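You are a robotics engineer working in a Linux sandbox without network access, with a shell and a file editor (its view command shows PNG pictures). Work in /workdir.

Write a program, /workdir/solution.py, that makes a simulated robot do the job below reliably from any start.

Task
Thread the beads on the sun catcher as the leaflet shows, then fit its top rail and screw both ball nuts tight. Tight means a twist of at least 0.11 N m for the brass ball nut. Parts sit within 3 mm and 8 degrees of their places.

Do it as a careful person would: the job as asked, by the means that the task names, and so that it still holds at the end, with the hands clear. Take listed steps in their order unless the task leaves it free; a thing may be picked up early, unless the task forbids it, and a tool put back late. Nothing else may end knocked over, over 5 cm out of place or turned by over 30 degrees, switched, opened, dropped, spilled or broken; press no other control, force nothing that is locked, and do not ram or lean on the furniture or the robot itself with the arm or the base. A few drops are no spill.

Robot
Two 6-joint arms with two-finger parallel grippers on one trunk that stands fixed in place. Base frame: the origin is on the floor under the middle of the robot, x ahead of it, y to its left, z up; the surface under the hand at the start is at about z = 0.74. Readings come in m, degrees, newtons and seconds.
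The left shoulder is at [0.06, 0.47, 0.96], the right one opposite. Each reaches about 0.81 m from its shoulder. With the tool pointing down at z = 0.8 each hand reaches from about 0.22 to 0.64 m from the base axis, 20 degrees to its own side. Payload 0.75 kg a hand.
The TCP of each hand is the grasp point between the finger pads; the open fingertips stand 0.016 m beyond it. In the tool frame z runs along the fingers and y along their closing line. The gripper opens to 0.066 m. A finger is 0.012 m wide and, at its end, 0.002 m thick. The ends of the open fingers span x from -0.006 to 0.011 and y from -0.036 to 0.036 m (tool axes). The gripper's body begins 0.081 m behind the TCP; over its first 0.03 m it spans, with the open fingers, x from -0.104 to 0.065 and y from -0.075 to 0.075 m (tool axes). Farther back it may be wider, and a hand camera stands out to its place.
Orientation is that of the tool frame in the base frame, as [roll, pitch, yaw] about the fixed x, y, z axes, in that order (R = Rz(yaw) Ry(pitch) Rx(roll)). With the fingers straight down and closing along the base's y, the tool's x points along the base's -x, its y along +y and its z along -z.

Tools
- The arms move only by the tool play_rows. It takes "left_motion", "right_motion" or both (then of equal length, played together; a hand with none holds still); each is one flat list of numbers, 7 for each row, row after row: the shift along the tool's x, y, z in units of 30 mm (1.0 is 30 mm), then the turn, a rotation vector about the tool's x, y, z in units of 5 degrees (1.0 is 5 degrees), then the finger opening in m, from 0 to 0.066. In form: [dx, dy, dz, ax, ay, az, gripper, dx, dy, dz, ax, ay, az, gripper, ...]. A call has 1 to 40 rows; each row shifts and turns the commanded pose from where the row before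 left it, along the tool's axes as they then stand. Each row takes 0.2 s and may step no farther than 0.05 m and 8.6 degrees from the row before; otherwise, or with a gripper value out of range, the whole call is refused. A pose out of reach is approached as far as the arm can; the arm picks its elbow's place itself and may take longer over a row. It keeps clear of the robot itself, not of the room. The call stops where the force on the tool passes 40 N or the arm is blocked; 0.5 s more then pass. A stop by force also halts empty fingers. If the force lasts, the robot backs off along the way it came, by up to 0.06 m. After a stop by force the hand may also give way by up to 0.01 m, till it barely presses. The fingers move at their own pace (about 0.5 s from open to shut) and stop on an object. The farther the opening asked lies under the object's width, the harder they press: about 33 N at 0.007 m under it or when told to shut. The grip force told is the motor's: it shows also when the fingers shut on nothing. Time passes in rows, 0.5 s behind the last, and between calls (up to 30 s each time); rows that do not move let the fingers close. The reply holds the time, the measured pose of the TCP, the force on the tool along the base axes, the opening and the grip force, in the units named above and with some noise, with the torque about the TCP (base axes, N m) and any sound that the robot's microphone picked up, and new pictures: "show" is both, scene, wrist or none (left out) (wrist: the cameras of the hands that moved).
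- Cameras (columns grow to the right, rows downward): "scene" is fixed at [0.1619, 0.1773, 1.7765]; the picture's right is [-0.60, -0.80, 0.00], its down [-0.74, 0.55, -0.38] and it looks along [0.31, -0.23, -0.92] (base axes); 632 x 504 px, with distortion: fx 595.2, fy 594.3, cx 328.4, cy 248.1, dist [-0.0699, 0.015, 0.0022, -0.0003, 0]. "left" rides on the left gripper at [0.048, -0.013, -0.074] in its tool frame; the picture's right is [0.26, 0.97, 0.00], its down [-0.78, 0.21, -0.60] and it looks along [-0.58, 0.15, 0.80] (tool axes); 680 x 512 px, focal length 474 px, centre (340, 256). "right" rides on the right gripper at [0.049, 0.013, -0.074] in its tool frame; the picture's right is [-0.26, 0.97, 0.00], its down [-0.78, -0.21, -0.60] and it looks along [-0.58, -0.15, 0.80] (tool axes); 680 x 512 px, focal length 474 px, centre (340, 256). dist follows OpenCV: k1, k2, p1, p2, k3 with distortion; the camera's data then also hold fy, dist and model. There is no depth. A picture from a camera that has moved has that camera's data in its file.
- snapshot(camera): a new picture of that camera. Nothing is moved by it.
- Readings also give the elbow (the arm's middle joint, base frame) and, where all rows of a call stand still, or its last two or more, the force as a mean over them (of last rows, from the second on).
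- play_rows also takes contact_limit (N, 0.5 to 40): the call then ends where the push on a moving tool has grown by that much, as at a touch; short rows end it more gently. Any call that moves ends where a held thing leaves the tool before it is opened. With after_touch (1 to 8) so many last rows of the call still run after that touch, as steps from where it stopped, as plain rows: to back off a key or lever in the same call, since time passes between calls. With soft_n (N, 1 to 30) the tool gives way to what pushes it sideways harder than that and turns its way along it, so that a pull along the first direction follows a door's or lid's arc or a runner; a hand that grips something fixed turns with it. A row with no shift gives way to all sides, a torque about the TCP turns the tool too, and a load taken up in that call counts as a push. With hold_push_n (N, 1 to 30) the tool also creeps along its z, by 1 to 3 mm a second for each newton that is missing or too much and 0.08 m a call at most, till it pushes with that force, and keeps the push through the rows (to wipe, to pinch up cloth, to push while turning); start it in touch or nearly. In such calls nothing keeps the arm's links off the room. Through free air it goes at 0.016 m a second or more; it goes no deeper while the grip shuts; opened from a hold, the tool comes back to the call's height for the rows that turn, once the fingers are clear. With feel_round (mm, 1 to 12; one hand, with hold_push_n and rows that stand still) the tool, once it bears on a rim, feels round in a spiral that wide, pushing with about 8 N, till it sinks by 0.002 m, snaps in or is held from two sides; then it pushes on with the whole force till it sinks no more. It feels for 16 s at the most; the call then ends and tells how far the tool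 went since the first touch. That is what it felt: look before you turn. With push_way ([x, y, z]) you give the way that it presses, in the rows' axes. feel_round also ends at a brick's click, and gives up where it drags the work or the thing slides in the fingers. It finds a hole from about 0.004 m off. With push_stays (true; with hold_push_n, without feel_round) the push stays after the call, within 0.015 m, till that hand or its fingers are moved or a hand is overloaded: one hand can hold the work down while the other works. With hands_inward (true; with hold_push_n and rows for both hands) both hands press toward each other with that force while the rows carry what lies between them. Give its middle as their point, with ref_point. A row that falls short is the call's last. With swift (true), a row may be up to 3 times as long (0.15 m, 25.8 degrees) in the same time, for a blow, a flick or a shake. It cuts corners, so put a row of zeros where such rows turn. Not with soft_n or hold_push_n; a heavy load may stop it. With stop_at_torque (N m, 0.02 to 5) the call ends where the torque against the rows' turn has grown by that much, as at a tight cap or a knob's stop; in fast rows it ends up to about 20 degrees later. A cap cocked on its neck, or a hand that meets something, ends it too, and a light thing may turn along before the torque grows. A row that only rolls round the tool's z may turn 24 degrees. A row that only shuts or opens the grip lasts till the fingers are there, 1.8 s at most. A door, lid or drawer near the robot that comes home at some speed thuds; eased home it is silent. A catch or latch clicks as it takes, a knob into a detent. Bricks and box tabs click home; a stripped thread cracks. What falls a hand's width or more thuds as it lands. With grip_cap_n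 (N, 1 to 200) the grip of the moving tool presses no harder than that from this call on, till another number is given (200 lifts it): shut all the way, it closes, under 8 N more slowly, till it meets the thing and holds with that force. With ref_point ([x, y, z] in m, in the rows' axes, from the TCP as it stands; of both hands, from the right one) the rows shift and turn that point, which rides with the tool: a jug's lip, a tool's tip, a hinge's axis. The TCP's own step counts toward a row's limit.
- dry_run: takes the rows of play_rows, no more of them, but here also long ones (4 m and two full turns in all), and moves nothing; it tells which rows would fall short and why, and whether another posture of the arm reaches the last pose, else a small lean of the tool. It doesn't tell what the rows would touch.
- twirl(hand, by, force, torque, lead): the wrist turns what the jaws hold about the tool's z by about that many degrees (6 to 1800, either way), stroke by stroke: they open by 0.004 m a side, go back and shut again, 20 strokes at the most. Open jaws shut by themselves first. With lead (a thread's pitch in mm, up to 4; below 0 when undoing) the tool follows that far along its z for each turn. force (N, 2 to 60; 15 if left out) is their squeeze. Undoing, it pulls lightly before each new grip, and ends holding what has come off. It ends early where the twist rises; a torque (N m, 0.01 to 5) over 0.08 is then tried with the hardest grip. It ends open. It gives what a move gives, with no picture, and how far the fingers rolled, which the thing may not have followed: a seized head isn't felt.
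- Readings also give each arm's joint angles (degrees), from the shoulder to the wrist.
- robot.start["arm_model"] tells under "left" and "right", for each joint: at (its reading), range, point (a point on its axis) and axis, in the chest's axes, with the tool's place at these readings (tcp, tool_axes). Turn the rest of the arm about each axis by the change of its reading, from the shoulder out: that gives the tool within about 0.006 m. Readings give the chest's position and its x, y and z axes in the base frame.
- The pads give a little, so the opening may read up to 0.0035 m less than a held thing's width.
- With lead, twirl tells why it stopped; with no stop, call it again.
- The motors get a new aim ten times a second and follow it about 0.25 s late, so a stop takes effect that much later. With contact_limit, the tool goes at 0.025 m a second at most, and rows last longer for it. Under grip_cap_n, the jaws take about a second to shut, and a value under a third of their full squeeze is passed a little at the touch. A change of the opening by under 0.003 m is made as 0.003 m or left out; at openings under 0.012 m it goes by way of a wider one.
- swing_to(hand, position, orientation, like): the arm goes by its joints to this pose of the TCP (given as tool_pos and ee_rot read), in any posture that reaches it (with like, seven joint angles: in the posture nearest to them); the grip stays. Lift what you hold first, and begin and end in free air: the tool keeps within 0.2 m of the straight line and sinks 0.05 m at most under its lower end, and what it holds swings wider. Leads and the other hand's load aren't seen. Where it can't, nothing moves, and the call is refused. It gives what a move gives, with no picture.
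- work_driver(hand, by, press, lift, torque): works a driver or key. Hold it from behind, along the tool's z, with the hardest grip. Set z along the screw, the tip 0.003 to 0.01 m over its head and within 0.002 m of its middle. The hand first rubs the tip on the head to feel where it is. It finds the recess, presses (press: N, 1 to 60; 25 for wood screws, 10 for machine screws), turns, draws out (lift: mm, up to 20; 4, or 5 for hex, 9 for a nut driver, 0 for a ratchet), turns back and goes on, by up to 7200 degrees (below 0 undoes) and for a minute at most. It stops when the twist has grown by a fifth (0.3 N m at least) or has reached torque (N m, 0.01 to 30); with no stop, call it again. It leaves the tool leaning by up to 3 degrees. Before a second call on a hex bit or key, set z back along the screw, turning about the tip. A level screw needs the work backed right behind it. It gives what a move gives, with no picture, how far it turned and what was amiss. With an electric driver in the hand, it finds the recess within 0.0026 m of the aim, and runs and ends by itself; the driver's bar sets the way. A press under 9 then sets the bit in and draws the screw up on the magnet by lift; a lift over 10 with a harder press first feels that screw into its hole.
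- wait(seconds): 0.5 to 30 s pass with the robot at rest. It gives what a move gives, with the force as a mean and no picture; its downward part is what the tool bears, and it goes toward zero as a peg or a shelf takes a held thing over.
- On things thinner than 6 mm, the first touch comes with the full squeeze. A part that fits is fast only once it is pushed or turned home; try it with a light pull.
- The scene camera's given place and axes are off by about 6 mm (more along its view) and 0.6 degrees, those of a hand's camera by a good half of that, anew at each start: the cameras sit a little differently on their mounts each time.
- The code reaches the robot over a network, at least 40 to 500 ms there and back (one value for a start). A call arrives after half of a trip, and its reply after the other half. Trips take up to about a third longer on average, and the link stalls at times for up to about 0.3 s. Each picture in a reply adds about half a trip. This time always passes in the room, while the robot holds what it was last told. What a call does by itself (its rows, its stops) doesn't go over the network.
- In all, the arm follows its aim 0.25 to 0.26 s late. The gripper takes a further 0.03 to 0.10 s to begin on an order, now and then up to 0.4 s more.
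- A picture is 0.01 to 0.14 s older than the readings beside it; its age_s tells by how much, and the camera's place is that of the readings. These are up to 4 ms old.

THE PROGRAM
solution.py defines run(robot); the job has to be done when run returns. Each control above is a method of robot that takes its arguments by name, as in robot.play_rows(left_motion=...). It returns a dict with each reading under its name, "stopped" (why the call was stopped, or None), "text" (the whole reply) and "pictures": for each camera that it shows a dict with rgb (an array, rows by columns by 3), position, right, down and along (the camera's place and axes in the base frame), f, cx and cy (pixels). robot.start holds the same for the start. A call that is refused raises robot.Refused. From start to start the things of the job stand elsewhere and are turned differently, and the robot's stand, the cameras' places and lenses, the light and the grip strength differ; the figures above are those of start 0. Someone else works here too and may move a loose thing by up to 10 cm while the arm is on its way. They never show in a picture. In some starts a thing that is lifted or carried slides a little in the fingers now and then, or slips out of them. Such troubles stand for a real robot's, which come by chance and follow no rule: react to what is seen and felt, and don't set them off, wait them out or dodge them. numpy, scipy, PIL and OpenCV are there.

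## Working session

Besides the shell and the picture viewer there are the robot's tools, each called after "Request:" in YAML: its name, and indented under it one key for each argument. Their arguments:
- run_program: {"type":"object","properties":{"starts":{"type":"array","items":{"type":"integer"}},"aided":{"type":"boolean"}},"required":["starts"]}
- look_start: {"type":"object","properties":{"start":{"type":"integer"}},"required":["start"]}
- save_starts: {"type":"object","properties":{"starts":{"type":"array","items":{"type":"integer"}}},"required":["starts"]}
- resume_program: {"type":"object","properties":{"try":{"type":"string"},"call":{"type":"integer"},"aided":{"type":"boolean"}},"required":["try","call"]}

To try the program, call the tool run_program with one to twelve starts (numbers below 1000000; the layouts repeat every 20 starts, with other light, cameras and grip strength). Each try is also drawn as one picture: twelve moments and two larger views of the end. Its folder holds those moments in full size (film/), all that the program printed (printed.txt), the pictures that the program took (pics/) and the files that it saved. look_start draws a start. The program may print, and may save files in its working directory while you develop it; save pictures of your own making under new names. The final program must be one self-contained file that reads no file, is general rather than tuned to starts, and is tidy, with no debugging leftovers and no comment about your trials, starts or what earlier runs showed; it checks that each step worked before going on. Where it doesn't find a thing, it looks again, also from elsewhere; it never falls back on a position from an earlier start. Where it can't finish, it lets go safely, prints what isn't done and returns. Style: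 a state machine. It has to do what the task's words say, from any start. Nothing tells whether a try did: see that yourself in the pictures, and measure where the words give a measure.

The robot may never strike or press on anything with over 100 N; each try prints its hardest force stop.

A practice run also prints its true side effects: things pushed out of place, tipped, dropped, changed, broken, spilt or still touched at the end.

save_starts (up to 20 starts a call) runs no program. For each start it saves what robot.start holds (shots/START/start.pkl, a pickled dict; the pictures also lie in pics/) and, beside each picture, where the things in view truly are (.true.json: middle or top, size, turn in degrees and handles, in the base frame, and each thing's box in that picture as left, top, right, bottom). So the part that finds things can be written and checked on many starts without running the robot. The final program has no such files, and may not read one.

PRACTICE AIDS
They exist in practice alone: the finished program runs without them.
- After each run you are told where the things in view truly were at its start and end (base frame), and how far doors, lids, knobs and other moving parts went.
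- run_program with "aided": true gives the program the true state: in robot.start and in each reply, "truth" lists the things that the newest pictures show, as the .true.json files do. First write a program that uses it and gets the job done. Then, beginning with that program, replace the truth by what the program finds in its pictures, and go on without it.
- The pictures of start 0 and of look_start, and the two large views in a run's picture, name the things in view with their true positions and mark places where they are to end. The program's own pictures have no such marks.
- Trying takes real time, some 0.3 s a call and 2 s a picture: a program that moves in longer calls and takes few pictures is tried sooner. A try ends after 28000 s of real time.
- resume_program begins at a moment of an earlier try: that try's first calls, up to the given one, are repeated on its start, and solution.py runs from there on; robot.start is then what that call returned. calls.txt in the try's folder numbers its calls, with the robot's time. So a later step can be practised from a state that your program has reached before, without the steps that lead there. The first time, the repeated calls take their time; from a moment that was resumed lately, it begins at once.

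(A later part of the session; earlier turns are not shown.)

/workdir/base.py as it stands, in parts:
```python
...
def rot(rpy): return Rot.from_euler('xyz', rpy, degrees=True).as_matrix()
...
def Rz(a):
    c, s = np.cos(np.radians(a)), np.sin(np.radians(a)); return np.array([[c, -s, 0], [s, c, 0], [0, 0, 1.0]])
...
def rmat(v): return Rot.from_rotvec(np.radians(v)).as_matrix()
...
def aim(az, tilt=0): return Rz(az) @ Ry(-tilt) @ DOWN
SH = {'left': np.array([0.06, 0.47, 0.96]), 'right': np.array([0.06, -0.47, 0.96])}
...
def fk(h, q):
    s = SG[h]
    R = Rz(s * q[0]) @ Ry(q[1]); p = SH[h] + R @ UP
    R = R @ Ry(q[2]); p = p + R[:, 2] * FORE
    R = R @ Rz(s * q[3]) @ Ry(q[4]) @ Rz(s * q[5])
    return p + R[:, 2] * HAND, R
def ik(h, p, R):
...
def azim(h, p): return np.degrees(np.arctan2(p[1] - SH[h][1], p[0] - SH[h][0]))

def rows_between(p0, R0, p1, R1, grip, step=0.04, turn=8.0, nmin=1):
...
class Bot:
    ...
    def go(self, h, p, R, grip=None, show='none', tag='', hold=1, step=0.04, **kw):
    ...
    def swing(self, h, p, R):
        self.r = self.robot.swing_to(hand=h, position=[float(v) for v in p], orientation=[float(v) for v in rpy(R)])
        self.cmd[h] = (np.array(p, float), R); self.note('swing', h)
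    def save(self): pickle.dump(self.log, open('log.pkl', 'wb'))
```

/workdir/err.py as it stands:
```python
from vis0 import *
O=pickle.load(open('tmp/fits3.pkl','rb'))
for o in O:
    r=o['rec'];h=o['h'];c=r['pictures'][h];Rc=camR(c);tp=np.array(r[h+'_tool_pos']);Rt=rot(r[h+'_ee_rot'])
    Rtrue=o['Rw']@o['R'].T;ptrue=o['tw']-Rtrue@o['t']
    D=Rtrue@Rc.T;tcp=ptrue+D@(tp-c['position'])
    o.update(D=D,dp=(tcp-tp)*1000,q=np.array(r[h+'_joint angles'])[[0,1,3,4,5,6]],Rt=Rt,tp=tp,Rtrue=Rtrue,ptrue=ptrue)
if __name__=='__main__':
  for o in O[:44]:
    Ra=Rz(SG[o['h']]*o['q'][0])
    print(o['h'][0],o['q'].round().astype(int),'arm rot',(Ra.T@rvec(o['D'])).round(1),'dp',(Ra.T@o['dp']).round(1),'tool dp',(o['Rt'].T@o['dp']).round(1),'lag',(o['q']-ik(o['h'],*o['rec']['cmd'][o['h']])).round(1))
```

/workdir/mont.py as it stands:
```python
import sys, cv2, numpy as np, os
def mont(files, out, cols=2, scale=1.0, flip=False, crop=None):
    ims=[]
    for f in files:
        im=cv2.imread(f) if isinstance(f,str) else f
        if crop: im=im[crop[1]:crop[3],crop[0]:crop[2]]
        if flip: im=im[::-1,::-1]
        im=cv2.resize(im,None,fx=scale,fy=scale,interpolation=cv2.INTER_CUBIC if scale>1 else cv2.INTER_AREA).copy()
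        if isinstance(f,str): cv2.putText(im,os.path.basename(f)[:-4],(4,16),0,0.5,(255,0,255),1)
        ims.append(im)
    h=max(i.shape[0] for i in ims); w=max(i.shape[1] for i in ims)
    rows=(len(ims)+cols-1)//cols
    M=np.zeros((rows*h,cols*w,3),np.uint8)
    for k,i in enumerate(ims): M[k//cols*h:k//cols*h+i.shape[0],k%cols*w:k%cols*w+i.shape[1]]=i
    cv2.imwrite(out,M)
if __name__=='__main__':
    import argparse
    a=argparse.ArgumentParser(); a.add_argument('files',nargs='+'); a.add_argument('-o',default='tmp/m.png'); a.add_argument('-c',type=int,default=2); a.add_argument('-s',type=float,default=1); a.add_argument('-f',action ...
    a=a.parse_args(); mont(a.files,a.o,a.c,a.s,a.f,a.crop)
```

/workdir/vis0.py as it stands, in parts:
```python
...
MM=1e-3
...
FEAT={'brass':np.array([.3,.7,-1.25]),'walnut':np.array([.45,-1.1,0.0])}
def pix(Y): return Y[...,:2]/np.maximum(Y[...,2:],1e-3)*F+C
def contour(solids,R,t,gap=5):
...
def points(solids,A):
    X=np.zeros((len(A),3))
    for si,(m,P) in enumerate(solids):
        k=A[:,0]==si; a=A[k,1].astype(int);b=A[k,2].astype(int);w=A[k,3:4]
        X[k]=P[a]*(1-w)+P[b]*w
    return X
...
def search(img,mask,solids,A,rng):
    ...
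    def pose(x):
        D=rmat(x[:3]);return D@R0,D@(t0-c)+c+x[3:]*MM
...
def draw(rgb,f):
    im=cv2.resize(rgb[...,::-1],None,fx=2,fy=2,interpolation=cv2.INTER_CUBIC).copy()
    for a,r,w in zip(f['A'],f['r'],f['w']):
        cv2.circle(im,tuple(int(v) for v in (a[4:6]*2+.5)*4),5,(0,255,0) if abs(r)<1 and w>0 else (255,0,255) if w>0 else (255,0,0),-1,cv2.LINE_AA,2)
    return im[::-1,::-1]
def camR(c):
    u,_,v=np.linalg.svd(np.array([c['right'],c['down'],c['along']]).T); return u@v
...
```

```bash
cd /workdir
cat base.py > solution.py; cat >> solution.py <<'EOF'

def run(robot):
    b = Bot(robot)
    np.set_printoptions(suppress=True, linewidth=200)
    b.swing('left', [0.33, 0.3, 1.02], aim(0))
    b.swing('right', [0.33, -0.35, 1.02], aim(0))
    h = 'right'
    p = np.array([0.40, -0.20, 0.93]); R = aim(azim(h, p), 20); Ra = Rz(azim(h, p))
    def show(tag):
        pm, Rm = b.pose(h)
        print(tag, (Ra.T @ (pm - p) * 1000).round(1), 'lag', (ik(h, pm, Rm) - ik(h, *b.cmd[h])).round(2), b.r['clock'])
    for i in range(5):
        b.go(h, p + [0, 0, 0.04], R, hold=0); b.go(h, p, R, hold=0); show('down')
    for i in range(4): b.go(h, p, R, hold=0); show('still')
    b.r = robot.wait(seconds=3); show('wait')
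    for i in range(4):
        b.go(h, p + [0, 0, 0.04], R, hold=0); b.go(h, p, R, hold=1, step=0.005); show('slow')
    for i in range(8):
        b.go(h, p - [0, 0, 0.002 * (i + 1)], R, hold=0); show('descend')
    for d in ([0, 1, 0], [1, 0, 0]):
        for i in [1, 2, 3, 4, 5, 6, 5, 4, 3, 2, 1, 0]:
            b.go(h, p - [0, 0, 0.016] + Ra @ d * 0.001 * i, R, hold=0); show('side %d' % i)
    # decaying shake in joint space
    q0 = ik(h, p, R)
    for trial in range(6):
        b.go(h, p + np.random.uniform(-.02, .02, 3), R, hold=0)
        rows = []; prev = b.cmd[h]
        for k, a in enumerate([1, 1, -.9, -.9, .8, .8, -.7, -.7, .6, .6, -.45, -.45, .3, .3, 0]):
            nxt = fk(h, q0 + a * np.array([.7, 1.5, 1.3, .6, .6, .8]))
            rows += rows_between(*prev, *nxt, 0.066); prev = nxt
        b.r = robot.play_rows(right_motion=rows); b.cmd[h] = prev; show('shake')
    b.go(h, [0.33, -0.35, 1.02], aim(0))
    fr = [t for t in robot.start['truth'] if 'frame' in t['name']][0]
    c = np.array([*fr['centre'][:2], 0.74]); ax = Rz(fr['yaw'])[:, 0]
    post = min((c + ax * 0.088 * s for s in (1, -1)), key=lambda v: np.linalg.norm(v - SH[h]))
    R = aim(azim(h, post), 0)
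    b.go(h, post + [0, 0, 0.2], R, show='wrist')
    b.go(h, post + [0, 0, 0.11], R, show='wrist', grip=0.04)
    b.go(h, post + [0, 0, 0.11], R, show='both', grip=0.0, hold=4); print(b.r['text'])
    b.go(h, post + [0, 0, 0.15], R, show='both', hold=4, step=0.01); print(b.r['text'])
    b.go(h, post + [-0.07, 0, 0.15], R, show='both', hold=4, step=0.01); print(b.r[h + '_contact_force'])
    b.go(h, post + [-0.07, 0, 0.11], R, show='both', hold=4, step=0.01); print(b.r[h + '_contact_force'])
    b.go(h, post + [-0.07, 0, 0.11], R, show='both', grip=0.04, hold=4)
    b.go(h, post + [-0.07, 0, 0.22], R, show='both')
    b.save()
EOF
```

```text
(no output)
```

Request:
run_program:
  starts: [12]
  aided: true

```text
start 12: the program ran to its end; ended at 140 s after 77 calls; force stops 0; side effects: none; picture: runs/005_start12/film.png
truly, at the start (base frame, m): sun catcher frame middle [0.532, -0.022, 0.812], turned -99.0 degrees; big blue round bead middle [0.415, 0.113, 0.75], turned 86.0 degrees; big green bicone bead middle [0.383, 0.218, 0.755], turned 56.0 degrees; big yellow round bead middle [0.436, -0.297, 0.755], turned 180.0 degrees; big red barrel bead middle [0.383, -0.319, 0.755], turned 99.0 degrees; big purple bicone bead middle [0.438, 0.196, 0.755], turned -86.0 degrees; big green bicone bead middle [0.333, -0.343, 0.75], turned -92.0 degrees; big yellow round bead middle [0.481, 0.333, 0.755], turned -86.0 degrees; big orange round bead middle [0.499, -0.315, 0.755], turned -159.0 degrees; big blue round bead middle [0.513, 0.125, 0.75], turned 176.0 degrees; big red barrel bead middle [0.493, -0.165, 0.75], turned 37.0 degrees; big blue round bead middle [0.482, 0.266, 0.755], turned -86.0 degrees; big green bicone bead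 middle [0.39, 0.307, 0.755], turned 87.0 degrees; big yellow round bead middle [0.491, 0.195, 0.755], turned -86.0 degrees; big red barrel bead middle [0.426, 0.348, 0.755], turned -87.0 degrees; big purple bicone bead middle [0.497, -0.421, 0.755], turned 150.0 degrees
truly, at the end (base frame, m): sun catcher frame middle [0.545, -0.026, 0.812], turned -92.0 degrees; big blue round bead middle [0.415, 0.113, 0.75], turned 86.0 degrees; big green bicone bead middle [0.383, 0.218, 0.755], turned 56.0 degrees; big yellow round bead middle [0.436, -0.297, 0.755], turned 180.0 degrees; big red barrel bead middle [0.383, -0.319, 0.755], turned 99.0 degrees; big purple bicone bead middle [0.438, 0.196, 0.755], turned -86.0 degrees; big green bicone bead middle [0.333, -0.343, 0.75], turned -92.0 degrees; big yellow round bead middle [0.481, 0.333, 0.755], turned -86.0 degrees; big orange round bead middle [0.499, -0.315, 0.755], turned -159.0 degrees; big blue round bead middle [0.513, 0.125, 0.75], turned 176.0 degrees; big red barrel bead middle [0.493, -0.165, 0.75], turned 37.0 degrees; big blue round bead middle [0.482, 0.266, 0.755], turned -86.0 degrees; big green bicone bead middle [0.39, 0.307, 0.755], turned 87.0 degrees; big yellow round bead middle [0.491, 0.195, 0.755], turned -86.0 degrees; big red barrel bead middle [0.426, 0.348, 0.755], turned -87.0 degrees; big purple bicone bead middle [0.497, -0.421, 0.755], turned 150.0 degrees
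4
side 0 [ -0.6   1.3 -25.3] lag [ 0.14  1.29 -0.08  0.11 -0.01  0.  ] 83.7
shake [ 0.6  0.6 -9.2] lag [ 0.13  1.66 -0.73 -0.18  0.77  0.21] 89.2
shake [ -8.    1.4 -12.7] lag [ 0.24  0.67  1.32 -0.18  0.01  0.5 ] 94.6
shake [ -3.2   0.2 -11. ] lag [ 0.08  1.19  0.31 -0.15  0.2   0.42] 100.2
shake [ -3.8  -0.1 -11.1] lag [ 0.03  1.1   0.46 -0.14  0.15  0.09] 105.7
shake [ -4.5   0.5 -12.4] lag [ 0.08  1.22  0.5  -0.01  0.28  0.04] 111.2
shake [ -4.5  -2.1 -10.8] lag [-0.24  0.95  0.59 -0.1   0.16 -0.01] 116.8
unreachable right [ 0.51823377 -0.10891657  0.94      ]
clock: 124.9
left_tool_pos: [0.3286, 0.3014, 1.0144]
left_ee_rot: [179.6, -0.8, 180.0]
left_contact_force: [-0.3, 0.0, -0.3]
left_mean force: [-0.16, -0.26, -0.01]
left_moment: [0.05, -0.01, 0.01]
left_opening: 0.0659
left_grasp_force: 0.1
left_joint angles: [32.1, -6.6, 0.0, 106.3, 0.1, 81.2, 32.0]
left_elbow: [0.081, 0.457, 1.2651]
right_tool_pos: [0.5162, -0.1124, 0.8363]
right_ee_rot: [179.9, -2.0, -141.7]
right_contact_force: [-6.7, -4.0, 0.6]
right_mean force: [-6.48, -4.84, 0.74]
right_moment: [0.04, -0.05, -0.01]
right_opening: 0.0085
right_grasp_force: 32.0
right_joint angles: [38.1, 59.1, 0.0, 36.0, 0.1, 86.9, -0.2]
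right_elbow: [0.2871, -0.2919, 1.063]
right joints allow a turn about the tool's z of: [170.0, -170.0]
chest position: [-0.0001, -0.0001, 0.96]
chest axes: [[1.0, 0.0, 0.0], [0.0, 1.0, 0.0], [0.0, 0.0, 1.0]]
STOP  stopped in row 7 (right hand): the held thing left the tool; the commanded pose is now the measured one []
clock: 127.5
left_tool_pos: [0.3286, 0.3014, 1.0144]
left_ee_rot: [179.6, -0.8, 179.9]
left_contact_force: [0.4, -1.1, 0.7]
left_mean force: [-0.1, -0.06, 0.09]
left_moment: [-0.03, 0.0, 0.03]
left_opening: 0.0659
left_grasp_force: 0.1
left_joint angles: [32.1, -6.6, 0.0, 106.3, 0.1, 81.2, 32.0]
left_elbow: [0.081, 0.457, 1.2651]
right_tool_pos: [0.5154, -0.1144, 0.8649]
right_ee_rot: [-179.9, -2.8, -141.8]
right_contact_force: [-2.4, -2.1, -1.5]
right_mean force: [-2.14, -1.58, -1.92]
right_moment: [0.0, -0.02, -0.02]
right_opening: 0.0
right_grasp_force: 24.8
right_joint angles: [38.0, 58.8, 0.0, 31.3, -0.1, 92.8, -0.2]
right_elbow: [0.286, -0.2928, 1.065]
right joints allow a turn about the tool's z of: [170.0, -170.0]
chest position: [-0.0001, -0.0001, 0.96]
chest axes: [[1.0, 0.0, 0.0], [0.0, 1.0, 0.0], [0.0, 0.0, 1.0]]
stopped in row 7 (right hand): the held thing left the tool; the commanded pose is now the measured one
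[4.8, 3.3, -0.7]
[0.3, 0.3, 2.0]
```

```bash
cd /workdir; grep -v "^left\|^chest" runs/005*/printed.txt | head -62
```

```text
down [-1.6  0.7 -3.4] lag [ 0.18  0.2   0.35 -0.26 -0.15  0.69] 7.0
down [-1.  -0.8 -4.1] lag [-0.14  0.35  0.29  0.09 -0.25 -0.24] 9.8
down [-1.9 -0.8 -3.5] lag [-0.1   0.16  0.43 -0.03 -0.19  0.08] 12.7
down [-1.5 -1.  -3.1] lag [-0.12  0.19  0.31 -0.02 -0.09  0.04] 15.4
down [ 0.3 -0.7 -3.1] lag [-0.11  0.49 -0.11  0.03  0.02 -0.07] 18.2
still [ 0.1 -0.7 -3.9] lag [-0.1   0.52  0.02  0.02 -0.14 -0.06] 19.6
still [-0.1 -0.7 -4.2] lag [-0.1   0.57 -0.01  0.02 -0.06 -0.06] 20.8
still [-0.2 -0.7 -4.4] lag [-0.1   0.57  0.04  0.02 -0.11 -0.07] 21.9
still [-0.2 -0.7 -4.7] lag [-0.1   0.59  0.07  0.02 -0.16 -0.07] 23.1
wait [-0.6 -0.9 -5.5] lag [-0.13  0.64  0.15  0.04 -0.19 -0.1 ] 27.2
slow [-0.9 -0.7 -3.5] lag [-0.1   0.41  0.03  0.02  0.15 -0.05] 31.6
slow [-1.  -0.6 -4.4] lag [-0.09  0.48  0.14  0.02 -0.01 -0.04] 36.1
slow [ 0.1 -0.5 -3.8] lag [-0.07  0.62 -0.18  0.01  0.16 -0.02] 40.4
slow [-0.4 -0.5 -4.2] lag [-0.06  0.56 -0.03  0.    0.06 -0.01] 44.8
descend [-0.2 -0.3 -5.6] lag [-0.04  0.54 -0.12 -0.01  0.18  0.02] 46.0
descend [-0.3 -0.5 -8.2] lag [-0.07  0.58 -0.05  0.01  0.07 -0.03] 47.1
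descend [-0.2 -0.5 -9.6] lag [-0.06  0.54 -0.13  0.    0.18 -0.01] 48.4
descend [ -1.3  -0.4 -11.9] lag [-0.05  0.39  0.15 -0.    0.06  0.01] 49.6
descend [ -1.2  -0.6 -13.6] lag [-0.08  0.43  0.01  0.01  0.26 -0.03] 50.7
descend [ -1.6  -0.3 -15.6] lag [-0.03  0.32  0.18 -0.01  0.1   0.03] 52.0
descend [ -1.1  -0.3 -17.3] lag [-0.03  0.38  0.03 -0.01  0.18  0.03] 53.1
descend [ -0.7  -0.4 -19.3] lag [-0.05  0.46 -0.07 -0.    0.21  0.01] 54.3
side 1 [ -0.7  -0.3 -19.8] lag [-0.19  0.49 -0.01  0.07  0.12 -0.19] 55.6
side 2 [ -0.7   0.1 -20.5] lag [-0.26  0.57  0.03  0.06 -0.   -0.15] 56.9
side 3 [ -1.3   0.6 -20.9] lag [-0.36  0.54  0.14  0.11  0.02 -0.27] 58.1
side 4 [ -1.5   2.  -21.3] lag [-0.35  0.59  0.13  0.26  0.08 -0.38] 59.4
side 5 [ -1.7   2.1 -21.5] lag [-0.47  0.57  0.2   0.33  0.02 -0.55] 60.8
side 6 [ -1.4   3.3 -21.6] lag [-0.43  0.63  0.15  0.26  0.03 -0.36] 62.0
side 5 [ -1.7   3.4 -21.8] lag [-0.27  0.61  0.21  0.17 -0.02 -0.14] 63.2
side 4 [ -1.7   3.4 -21.9] lag [-0.11  0.67  0.13  0.1   0.1   0.07] 64.3
side 3 [ -1.7   3.4 -22. ] lag [0.06 0.66 0.15 0.01 0.08 0.29] 65.5
side 2 [ -2.1   3.3 -22.4] lag [ 0.14  0.65  0.27  0.11 -0.01  0.01] 66.7
side 1 [ -2.1   3.3 -22.5] lag [ 0.3   0.66  0.28  0.03 -0.03  0.22] 67.9
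side 0 [ -2.1   2.7 -22.6] lag [ 0.36  0.67  0.28 -0.   -0.05  0.29] 69.1
side 1 [ -2.5   2.  -22.7] lag [ 0.3   0.53  0.45 -0.13  0.12  0.34] 70.4
side 2 [ -2.6   1.9 -23.5] lag [ 0.29  0.47  0.68 -0.12  0.05  0.32] 71.7
side 3 [ -2.3   1.9 -23.3] lag [ 0.28  0.32  0.84 -0.12  0.04  0.31] 72.9
side 4 [ -2.2   1.5 -25. ] lag [ 0.23  0.42  1.02 -0.09 -0.05  0.24] 74.0
side 5 [ -2.    1.5 -24.9] lag [ 0.17  0.28  1.2   0.09 -0.08  0.04] 75.3
side 6 [ -0.6   1.7 -24.5] lag [0.2  0.32 1.06 0.08 0.02 0.09] 76.4
side 5 [ -0.3   1.7 -24.4] lag [ 0.2   0.47  0.85  0.08 -0.02  0.08] 77.7
side 4 [ -0.2   1.5 -24.3] lag [ 0.23  0.65  0.57 -0.09  0.08  0.24] 78.8
side 3 [ -0.    1.6 -24.3] lag [0.18 0.84 0.3  0.09 0.16 0.06] 80.0
side 2 [ -0.1   1.3 -24.5] lag [0.15 0.97 0.19 0.1  0.04 0.02] 81.2
side 1 [  0.2   1.4 -24.7] lag [ 0.21  1.16 -0.01 -0.08 -0.05  0.21] 82.4
side 0 [ -0.6   1.3 -25.3] lag [ 0.14  1.29 -0.08  0.11 -0.01  0.  ] 83.7
shake [ 0.6  0.6 -9.2] lag [ 0.13  1.66 -0.73 -0.18  0.77  0.21] 89.2
shake [ -8.    1.4 -12.7] lag [ 0.24  0.67  1.32 -0.18  0.01  0.5 ] 94.6
shake [ -3.2   0.2 -11. ] lag [ 0.08  1.19  0.31 -0.15  0.2   0.42] 100.2
shake [ -3.8  -0.1 -11.1] lag [ 0.03  1.1   0.46 -0.14  0.15  0.09] 105.7
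shake [ -4.5   0.5 -12.4] lag [ 0.08  1.22  0.5  -0.01  0.28  0.04] 111.2
shake [ -4.5  -2.1 -10.8] lag [-0.24  0.95  0.59 -0.1   0.16 -0.01] 116.8
unreachable right [ 0.51823377 -0.10891657  0.94      ]
clock: 124.9
right_tool_pos: [0.5162, -0.1124, 0.8363]
right_ee_rot: [179.9, -2.0, -141.7]
right_contact_force: [-6.7, -4.0, 0.6]
right_mean force: [-6.48, -4.84, 0.74]
right_moment: [0.04, -0.05, -0.01]
right_opening: 0.0085
right_grasp_force: 32.0
right_joint angles: [38.1, 59.1, 0.0, 36.0, 0.1, 86.9, -0.2]
```

```bash
cd /workdir; python3 -c "
from base import *
from mont import mont
L=pickle.load(open('runs/005_start12/log.pkl','rb'))
ims=[]
for r in L:
    if 'scene' in r.get('pictures',{}) and r['tag']!='start' and len(ims)<6:
        ims+= [cv2.resize(r['pictures']['scene']['rgb'][100:400,150:550,::-1],(680,510)),r['pictures']['right']['rgb'][::-1,::-1,::-1]]
        print([t for t in r['truth'] if 'frame' in t['name']],r['right_tool_pos'])
mont(ims,'tmp/m.png',2,.8)
"
```

```text
[{'name': 'sun catcher frame', 'centre': [0.533, -0.024, 0.812], 'size': [0.22, 0.07, 0.144], 'yaw': -97.0, 'tilt': 0, 'foot_top_z': [0.74, 0.884]}] [0.5162, -0.1124, 0.8363]
[{'name': 'sun catcher frame', 'centre': [0.545, -0.026, 0.812], 'size': [0.22, 0.07, 0.144], 'yaw': -92.0, 'tilt': 0, 'foot_top_z': [0.74, 0.884]}] [0.5154, -0.1144, 0.8649]
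[{'name': 'sun catcher frame', 'centre': [0.545, -0.026, 0.812], 'size': [0.22, 0.07, 0.144], 'yaw': -92.0, 'tilt': 0, 'foot_top_z': [0.74, 0.884]}] [0.446, -0.1169, 0.8609]
```

View /workdir/tmp/m.png

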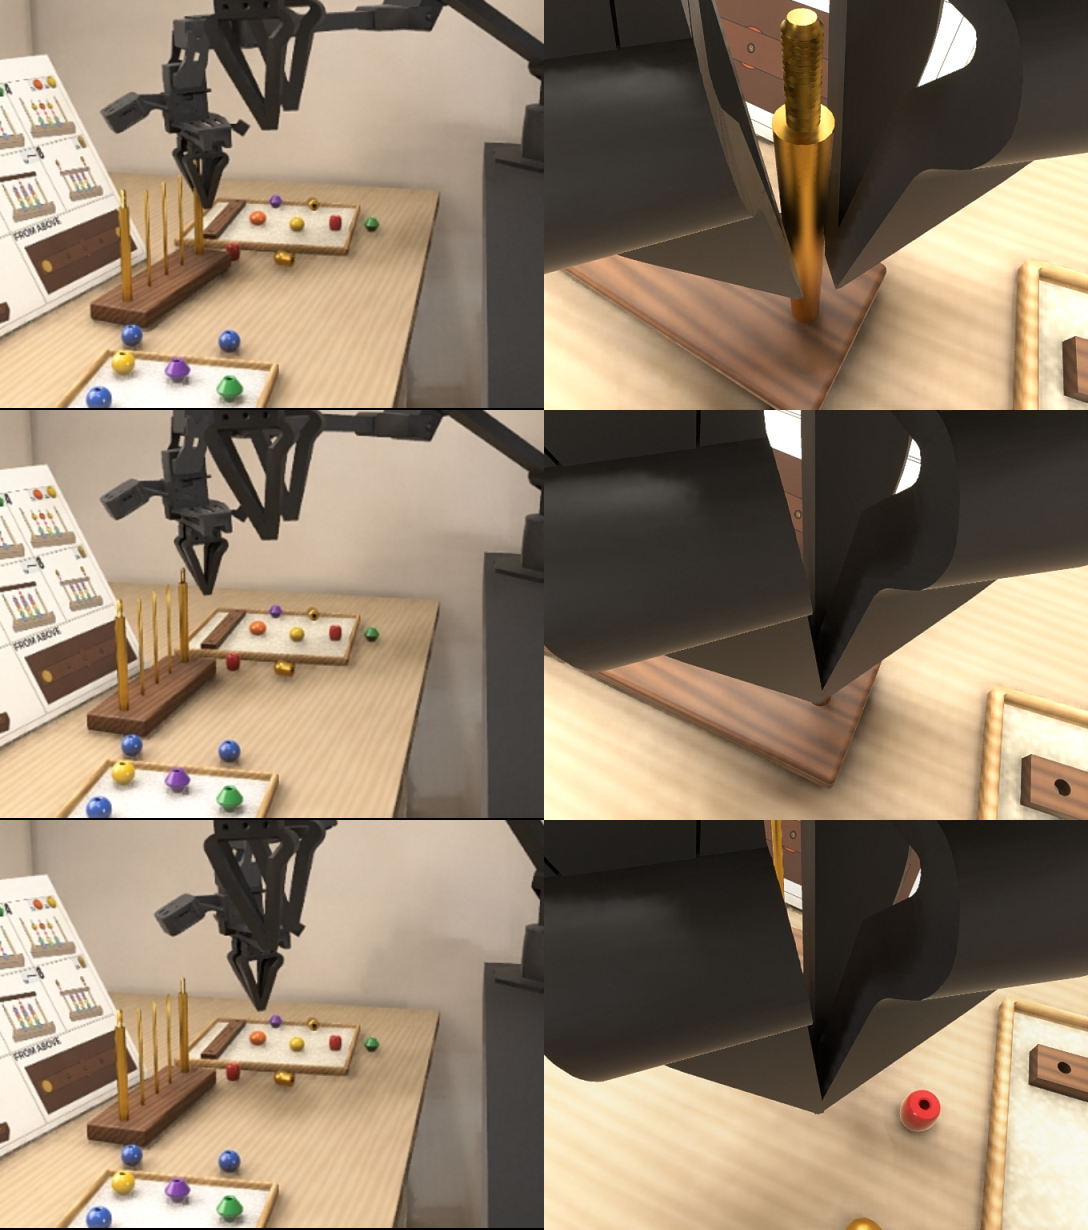

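```bash
cd /workdir; cat > tips.py <<'EOF'
from vis0 import *
from mont import mont
CAL={('004_start13','left'):([3.07,-0.62,-4.87],[-0.32,0.17,-0.78]),('004_start13','right'):([0.95,-1.71,2.13],[-0.08,0.38,-0.61]),('004_start8','left'):([-4.45,-1.51,2.39],[-0.31,-0.45,0.63]),('004_start8','right'):([4.05,0.94,-1.75],[-0.32,-0.68,1.04]),('004_start19','left'):([-4.37,-0.69,-2.15],[0.04,-0.29,-0.16]),('004_start19','right'):([-3.55,-2.93,3.54],[-0.07,-0.87,1.51])}
ims=[]
for (run,h),(ct,cr) in CAL.items():
    L=pickle.load(open(f'runs/{run}/log.pkl','rb'))
    fr=[r for r in L if r['tag']=='frame' and r['hand']==h]
    ct0=np.mean([rot(r[h+'_ee_rot']).T@(r['pictures'][h]['position']-r[h+'_tool_pos']) for r in fr],0)
    cR0=Rot.from_matrix([rot(r[h+'_ee_rot']).T@camR(r['pictures'][h]) for r in fr]).mean().as_matrix()
    pc=ct0+np.array(ct)*MM;Rc=cR0@rmat(cr)
    pts=[]
    for r in [r for r in L if r['tag']=='fingers' and r['hand']==h][2:]:
        rgb=r['pictures'][h]['rgb'];g=cv2.GaussianBlur(rgb.astype(np.float32),(0,0),.7).mean(2);op=r[h+'_opening']
        m=(g<105).astype(np.uint8);m=cv2.morphologyEx(m,cv2.MORPH_OPEN,np.ones((3,3),np.uint8))
        n,lab=cv2.connectedComponents(m)
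        row=[]
        for s in(-1,1):
            u=pix((np.array([.003,s*(op/2+.003),0.0])-pc)@Rc).round().astype(int)
            u2=pix((np.array([.006,s*(op/2),0.016])-pc)@Rc)
            ys,xs=np.nonzero(lab==lab[u[1],u[0]]);k=np.hypot(xs-u2[0],ys-u2[1])<40;xs,ys=xs[k],ys[k]
            d=Rc.T@[0.3,-s*.5,1.];d=d[:2]/np.linalg.norm(d[:2]);j=np.argmax(xs*d[0]+ys*d[1]);row.append([xs[j],ys[j]])
            if op>.06 and run=='004_start13' or op<.03 and run=='004_start13':
                x,y=row[-1];c=cv2.resize(rgb[y-25:y+75,x-50:x+50,::-1],None,fx=4,fy=4,interpolation=cv2.INTER_CUBIC);c=np.clip((c/255.)**.6*255,0,255).astype(np.uint8)
                for X,col in(([.006,s*op/2,.016],(0,0,255)),([-.006,s*op/2,.016],(0,255,0)),([0,s*op/2,0],(255,0,0))):
                    v=(pix((np.array(X)-pc)@Rc)-[x-50,y-25])*4+1.5;cv2.circle(c,tuple(int(a) for a in v),3,col,-1)
                ims.append(c[::-1,::-1])
        # triangulate: the same corner on both fingers
        rays=[Rc@np.r_[(np.array(u)-C)/F,1] for u in row]
        a=[d/-d[0] for d in rays];t=op/(a[1][1]-a[0][1]);P=[pc+t*d for d in a]
        pts.append((np.round(op*1000,1),((P[0]+P[1])/2*1000).round(1).tolist(),((P[1]-P[0])[2]*1000).round(1)))
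    print(run,h,(ct0*1000).round(1),pts)
mont(ims,'tmp/m.png',4)
EOF
python3 tips.py | sed 's/np.float64//g'
```

```text
004_start13 left [ 48.8 -12.5 -73.2] [((22.0), [9.3, -0.2, 13.8], (0.0)), ((40.0), [9.1, -0.2, 14.3], (0.0)), ((66.0), [8.7, 0.3, 15.2], (1.0))]
004_start13 right [ 48.3  13.  -74.2] [((22.0), [8.5, 0.8, 19.2], (-6.7)), ((40.0), [8.6, 0.6, 14.9], (1.1)), ((66.0), [8.4, 0.9, 15.4], (2.2))]
004_start8 left [ 49.2 -13.  -72.8] [((21.9), [9.1, -0.6, 14.9], (-1.0)), ((40.0), [8.7, -0.7, 15.8], (-2.0)), ((65.9), [8.7, -0.8, 15.9], (-2.3))]
004_start8 right [ 48.9  13.2 -74.4] [((21.9), [9.7, 0.9, 13.2], (-0.3)), ((40.0), [9.1, 0.5, 14.4], (-1.4)), ((65.9), [8.9, 0.1, 14.8], (-2.7))]
004_start19 left [ 49.4 -12.5 -72.8] [((22.0), [9.5, -0.8, 14.0], (-0.4)), ((40.0), [9.0, -0.5, 15.2], (-0.0)), ((66.0), [8.8, -0.4, 15.4], (0.3))]
004_start19 right [ 48.7  13.3 -74.5] [((22.0), [9.2, 0.3, 13.7], (-0.9)), ((40.0), [8.9, 0.2, 14.2], (-1.9)), ((66.0), [8.9, -0.4, 14.5], (-3.9))]
```

View /workdir/tmp/m.png

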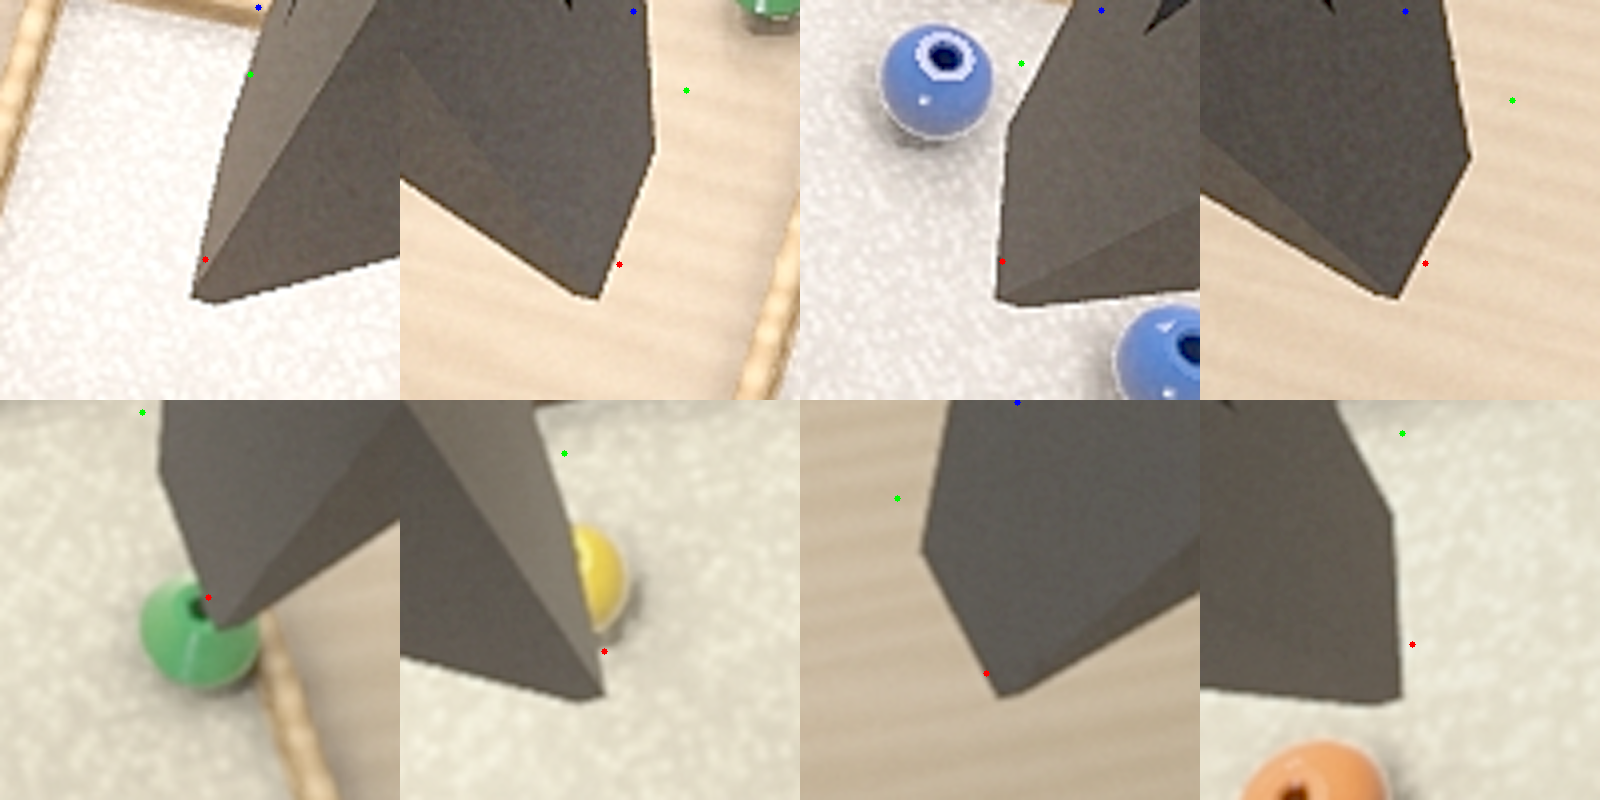

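```bash
cd /workdir; cat > fing.py <<'EOF'
from vis0 import *
import vis0
from mont import mont
CAL={('004_start13','left'):([3.07,-0.62,-4.87],[-0.32,0.17,-0.78]),('004_start13','right'):([0.95,-1.71,2.13],[-0.08,0.38,-0.61]),('004_start8','left'):([-4.45,-1.51,2.39],[-0.31,-0.45,0.63]),('004_start8','right'):([4.05,0.94,-1.75],[-0.32,-0.68,1.04]),('004_start19','left'):([-4.37,-0.69,-2.15],[0.04,-0.29,-0.16]),('004_start19','right'):([-3.55,-2.93,3.54],[-0.07,-0.87,1.51])}
FEAT['dark']=np.array([-.4,-.4,-.2])
g=dict(x0=-2.5,x1=8.3,z=16,th=1.5,gap=.25,X0=-9,X1=15,TH=12,GAP=.25)
def fs(g,op):
    return [('dark',np.array([[x,s*(op*500+y),g['z']] for x in(g['x0'],g['x1']) for y in(g['gap'],g['gap']+g['th'])]+[[x,s*(op*500+y),-14] for x in(g['X0'],g['X1']) for y in(g['GAP'],g['TH'])])*MM) for s in(-1,1)]
V=[]
for (run,h),(ct,cr) in CAL.items():
    L=pickle.load(open(f'runs/{run}/log.pkl','rb'))
    fr=[r for r in L if r['tag']=='frame' and r['hand']==h]
    ct0=np.mean([rot(r[h+'_ee_rot']).T@(r['pictures'][h]['position']-r[h+'_tool_pos']) for r in fr],0)
    cR0=Rot.from_matrix([rot(r[h+'_ee_rot']).T@camR(r['pictures'][h]) for r in fr]).mean().as_matrix()
    V.append(dict(pc=ct0+np.array(ct)*MM,Rc=cR0@rmat(cr),x=np.zeros(6),ims=[(r['pictures'][h]['rgb'],r[h+'_opening']) for r in L if r['tag']=='fingers' and r['hand']==h][2:]))
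keys=list(g);nom=np.zeros((512,680),bool)
for it,rng in enumerate([25,20,15,10,8,6,4,3,3,3]):
    n=len(keys)+6*len(V);H=np.eye(n)*1e-3;b=np.zeros(n);ims=[];tot=[]
    for vi,v in enumerate(V):
        sl=np.r_[np.arange(len(keys)),len(keys)+6*vi+np.arange(6)]
        Wp=np.array([1/.1**2,1/.1**2,1/1.**2,1/.3**2,1/.3**2,1/.5**2]);H[sl[-6:],sl[-6:]]+=Wp;b[sl[-6:]]+=Wp*v['x']
        def pose(x): R=(rmat(x[:3])@v['Rc']).T;return R,-R@(rmat([0,0,x[2]])@v['pc']+x[3:]*MM)
        for rgb,op in v['ims']:
            S=fs(g,op);A=contour(S,*pose(v['x']));A=A[points(S,A)[:,2]>-.008]
            Q,w=search(rgb.astype(np.float32),nom,S,A,rng);N=A[:,6:8]
            def res(g,x): R,t=pose(x);return ((pix(points(fs(g,op),A)@R.T+t)-Q)*N).sum(1)
            r=res(g,v['x']);J=np.array([(res({**g,k:g[k]+.01},v['x'])-r)/.01 for k in keys]+[(res(g,v['x']+d*.01)-r)/.01 for d in np.eye(6)]).T
            ww=w/(1+(r/(rng/3))**2)**2;H[np.ix_(sl,sl)]+=J.T@(J*ww[:,None]);b[sl]+=J.T@(ww*r);tot+=list(r[w>0])
            if vi<2: ims.append(draw(rgb,dict(A=A,r=r,w=w)))
    d=-np.linalg.solve(H,b)
    for k,a in zip(keys,d):g[k]+=a
    for vi,v in enumerate(V):v['x']+=d[len(keys)+6*vi:][:6]
print(np.median(np.abs(tot)),{k:round(float(a),2) for k,a in g.items()})
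for v in V:print(v['x'].round(2))
mont([ims[0],ims[2],ims[3],ims[5]],'tmp/m.png',2,.55)
EOF
python3 fing.py
```

```text
0.10290455252894878 {'x0': -1.34, 'x1': 8.65, 'z': 15.81, 'th': 1.58, 'gap': -0.06, 'X0': -11.01, 'X1': 14.17, 'TH': 15.89, 'GAP': 2.42}
[ 0.05  0.01  0.37  0.02 -0.28  0.08]
[ 0.06  0.02  0.93  0.09 -0.36  0.45]
[-0.03 -0.03 -0.92 -0.18  0.37 -0.19]
[ 0.01  0.01 -1.23  0.08 -0.05 -0.15]
[-0.02 -0.02  0.29 -0.08  0.12 -0.34]
[-0.01  0.02 -1.47  0.08  0.02  0.17]
```

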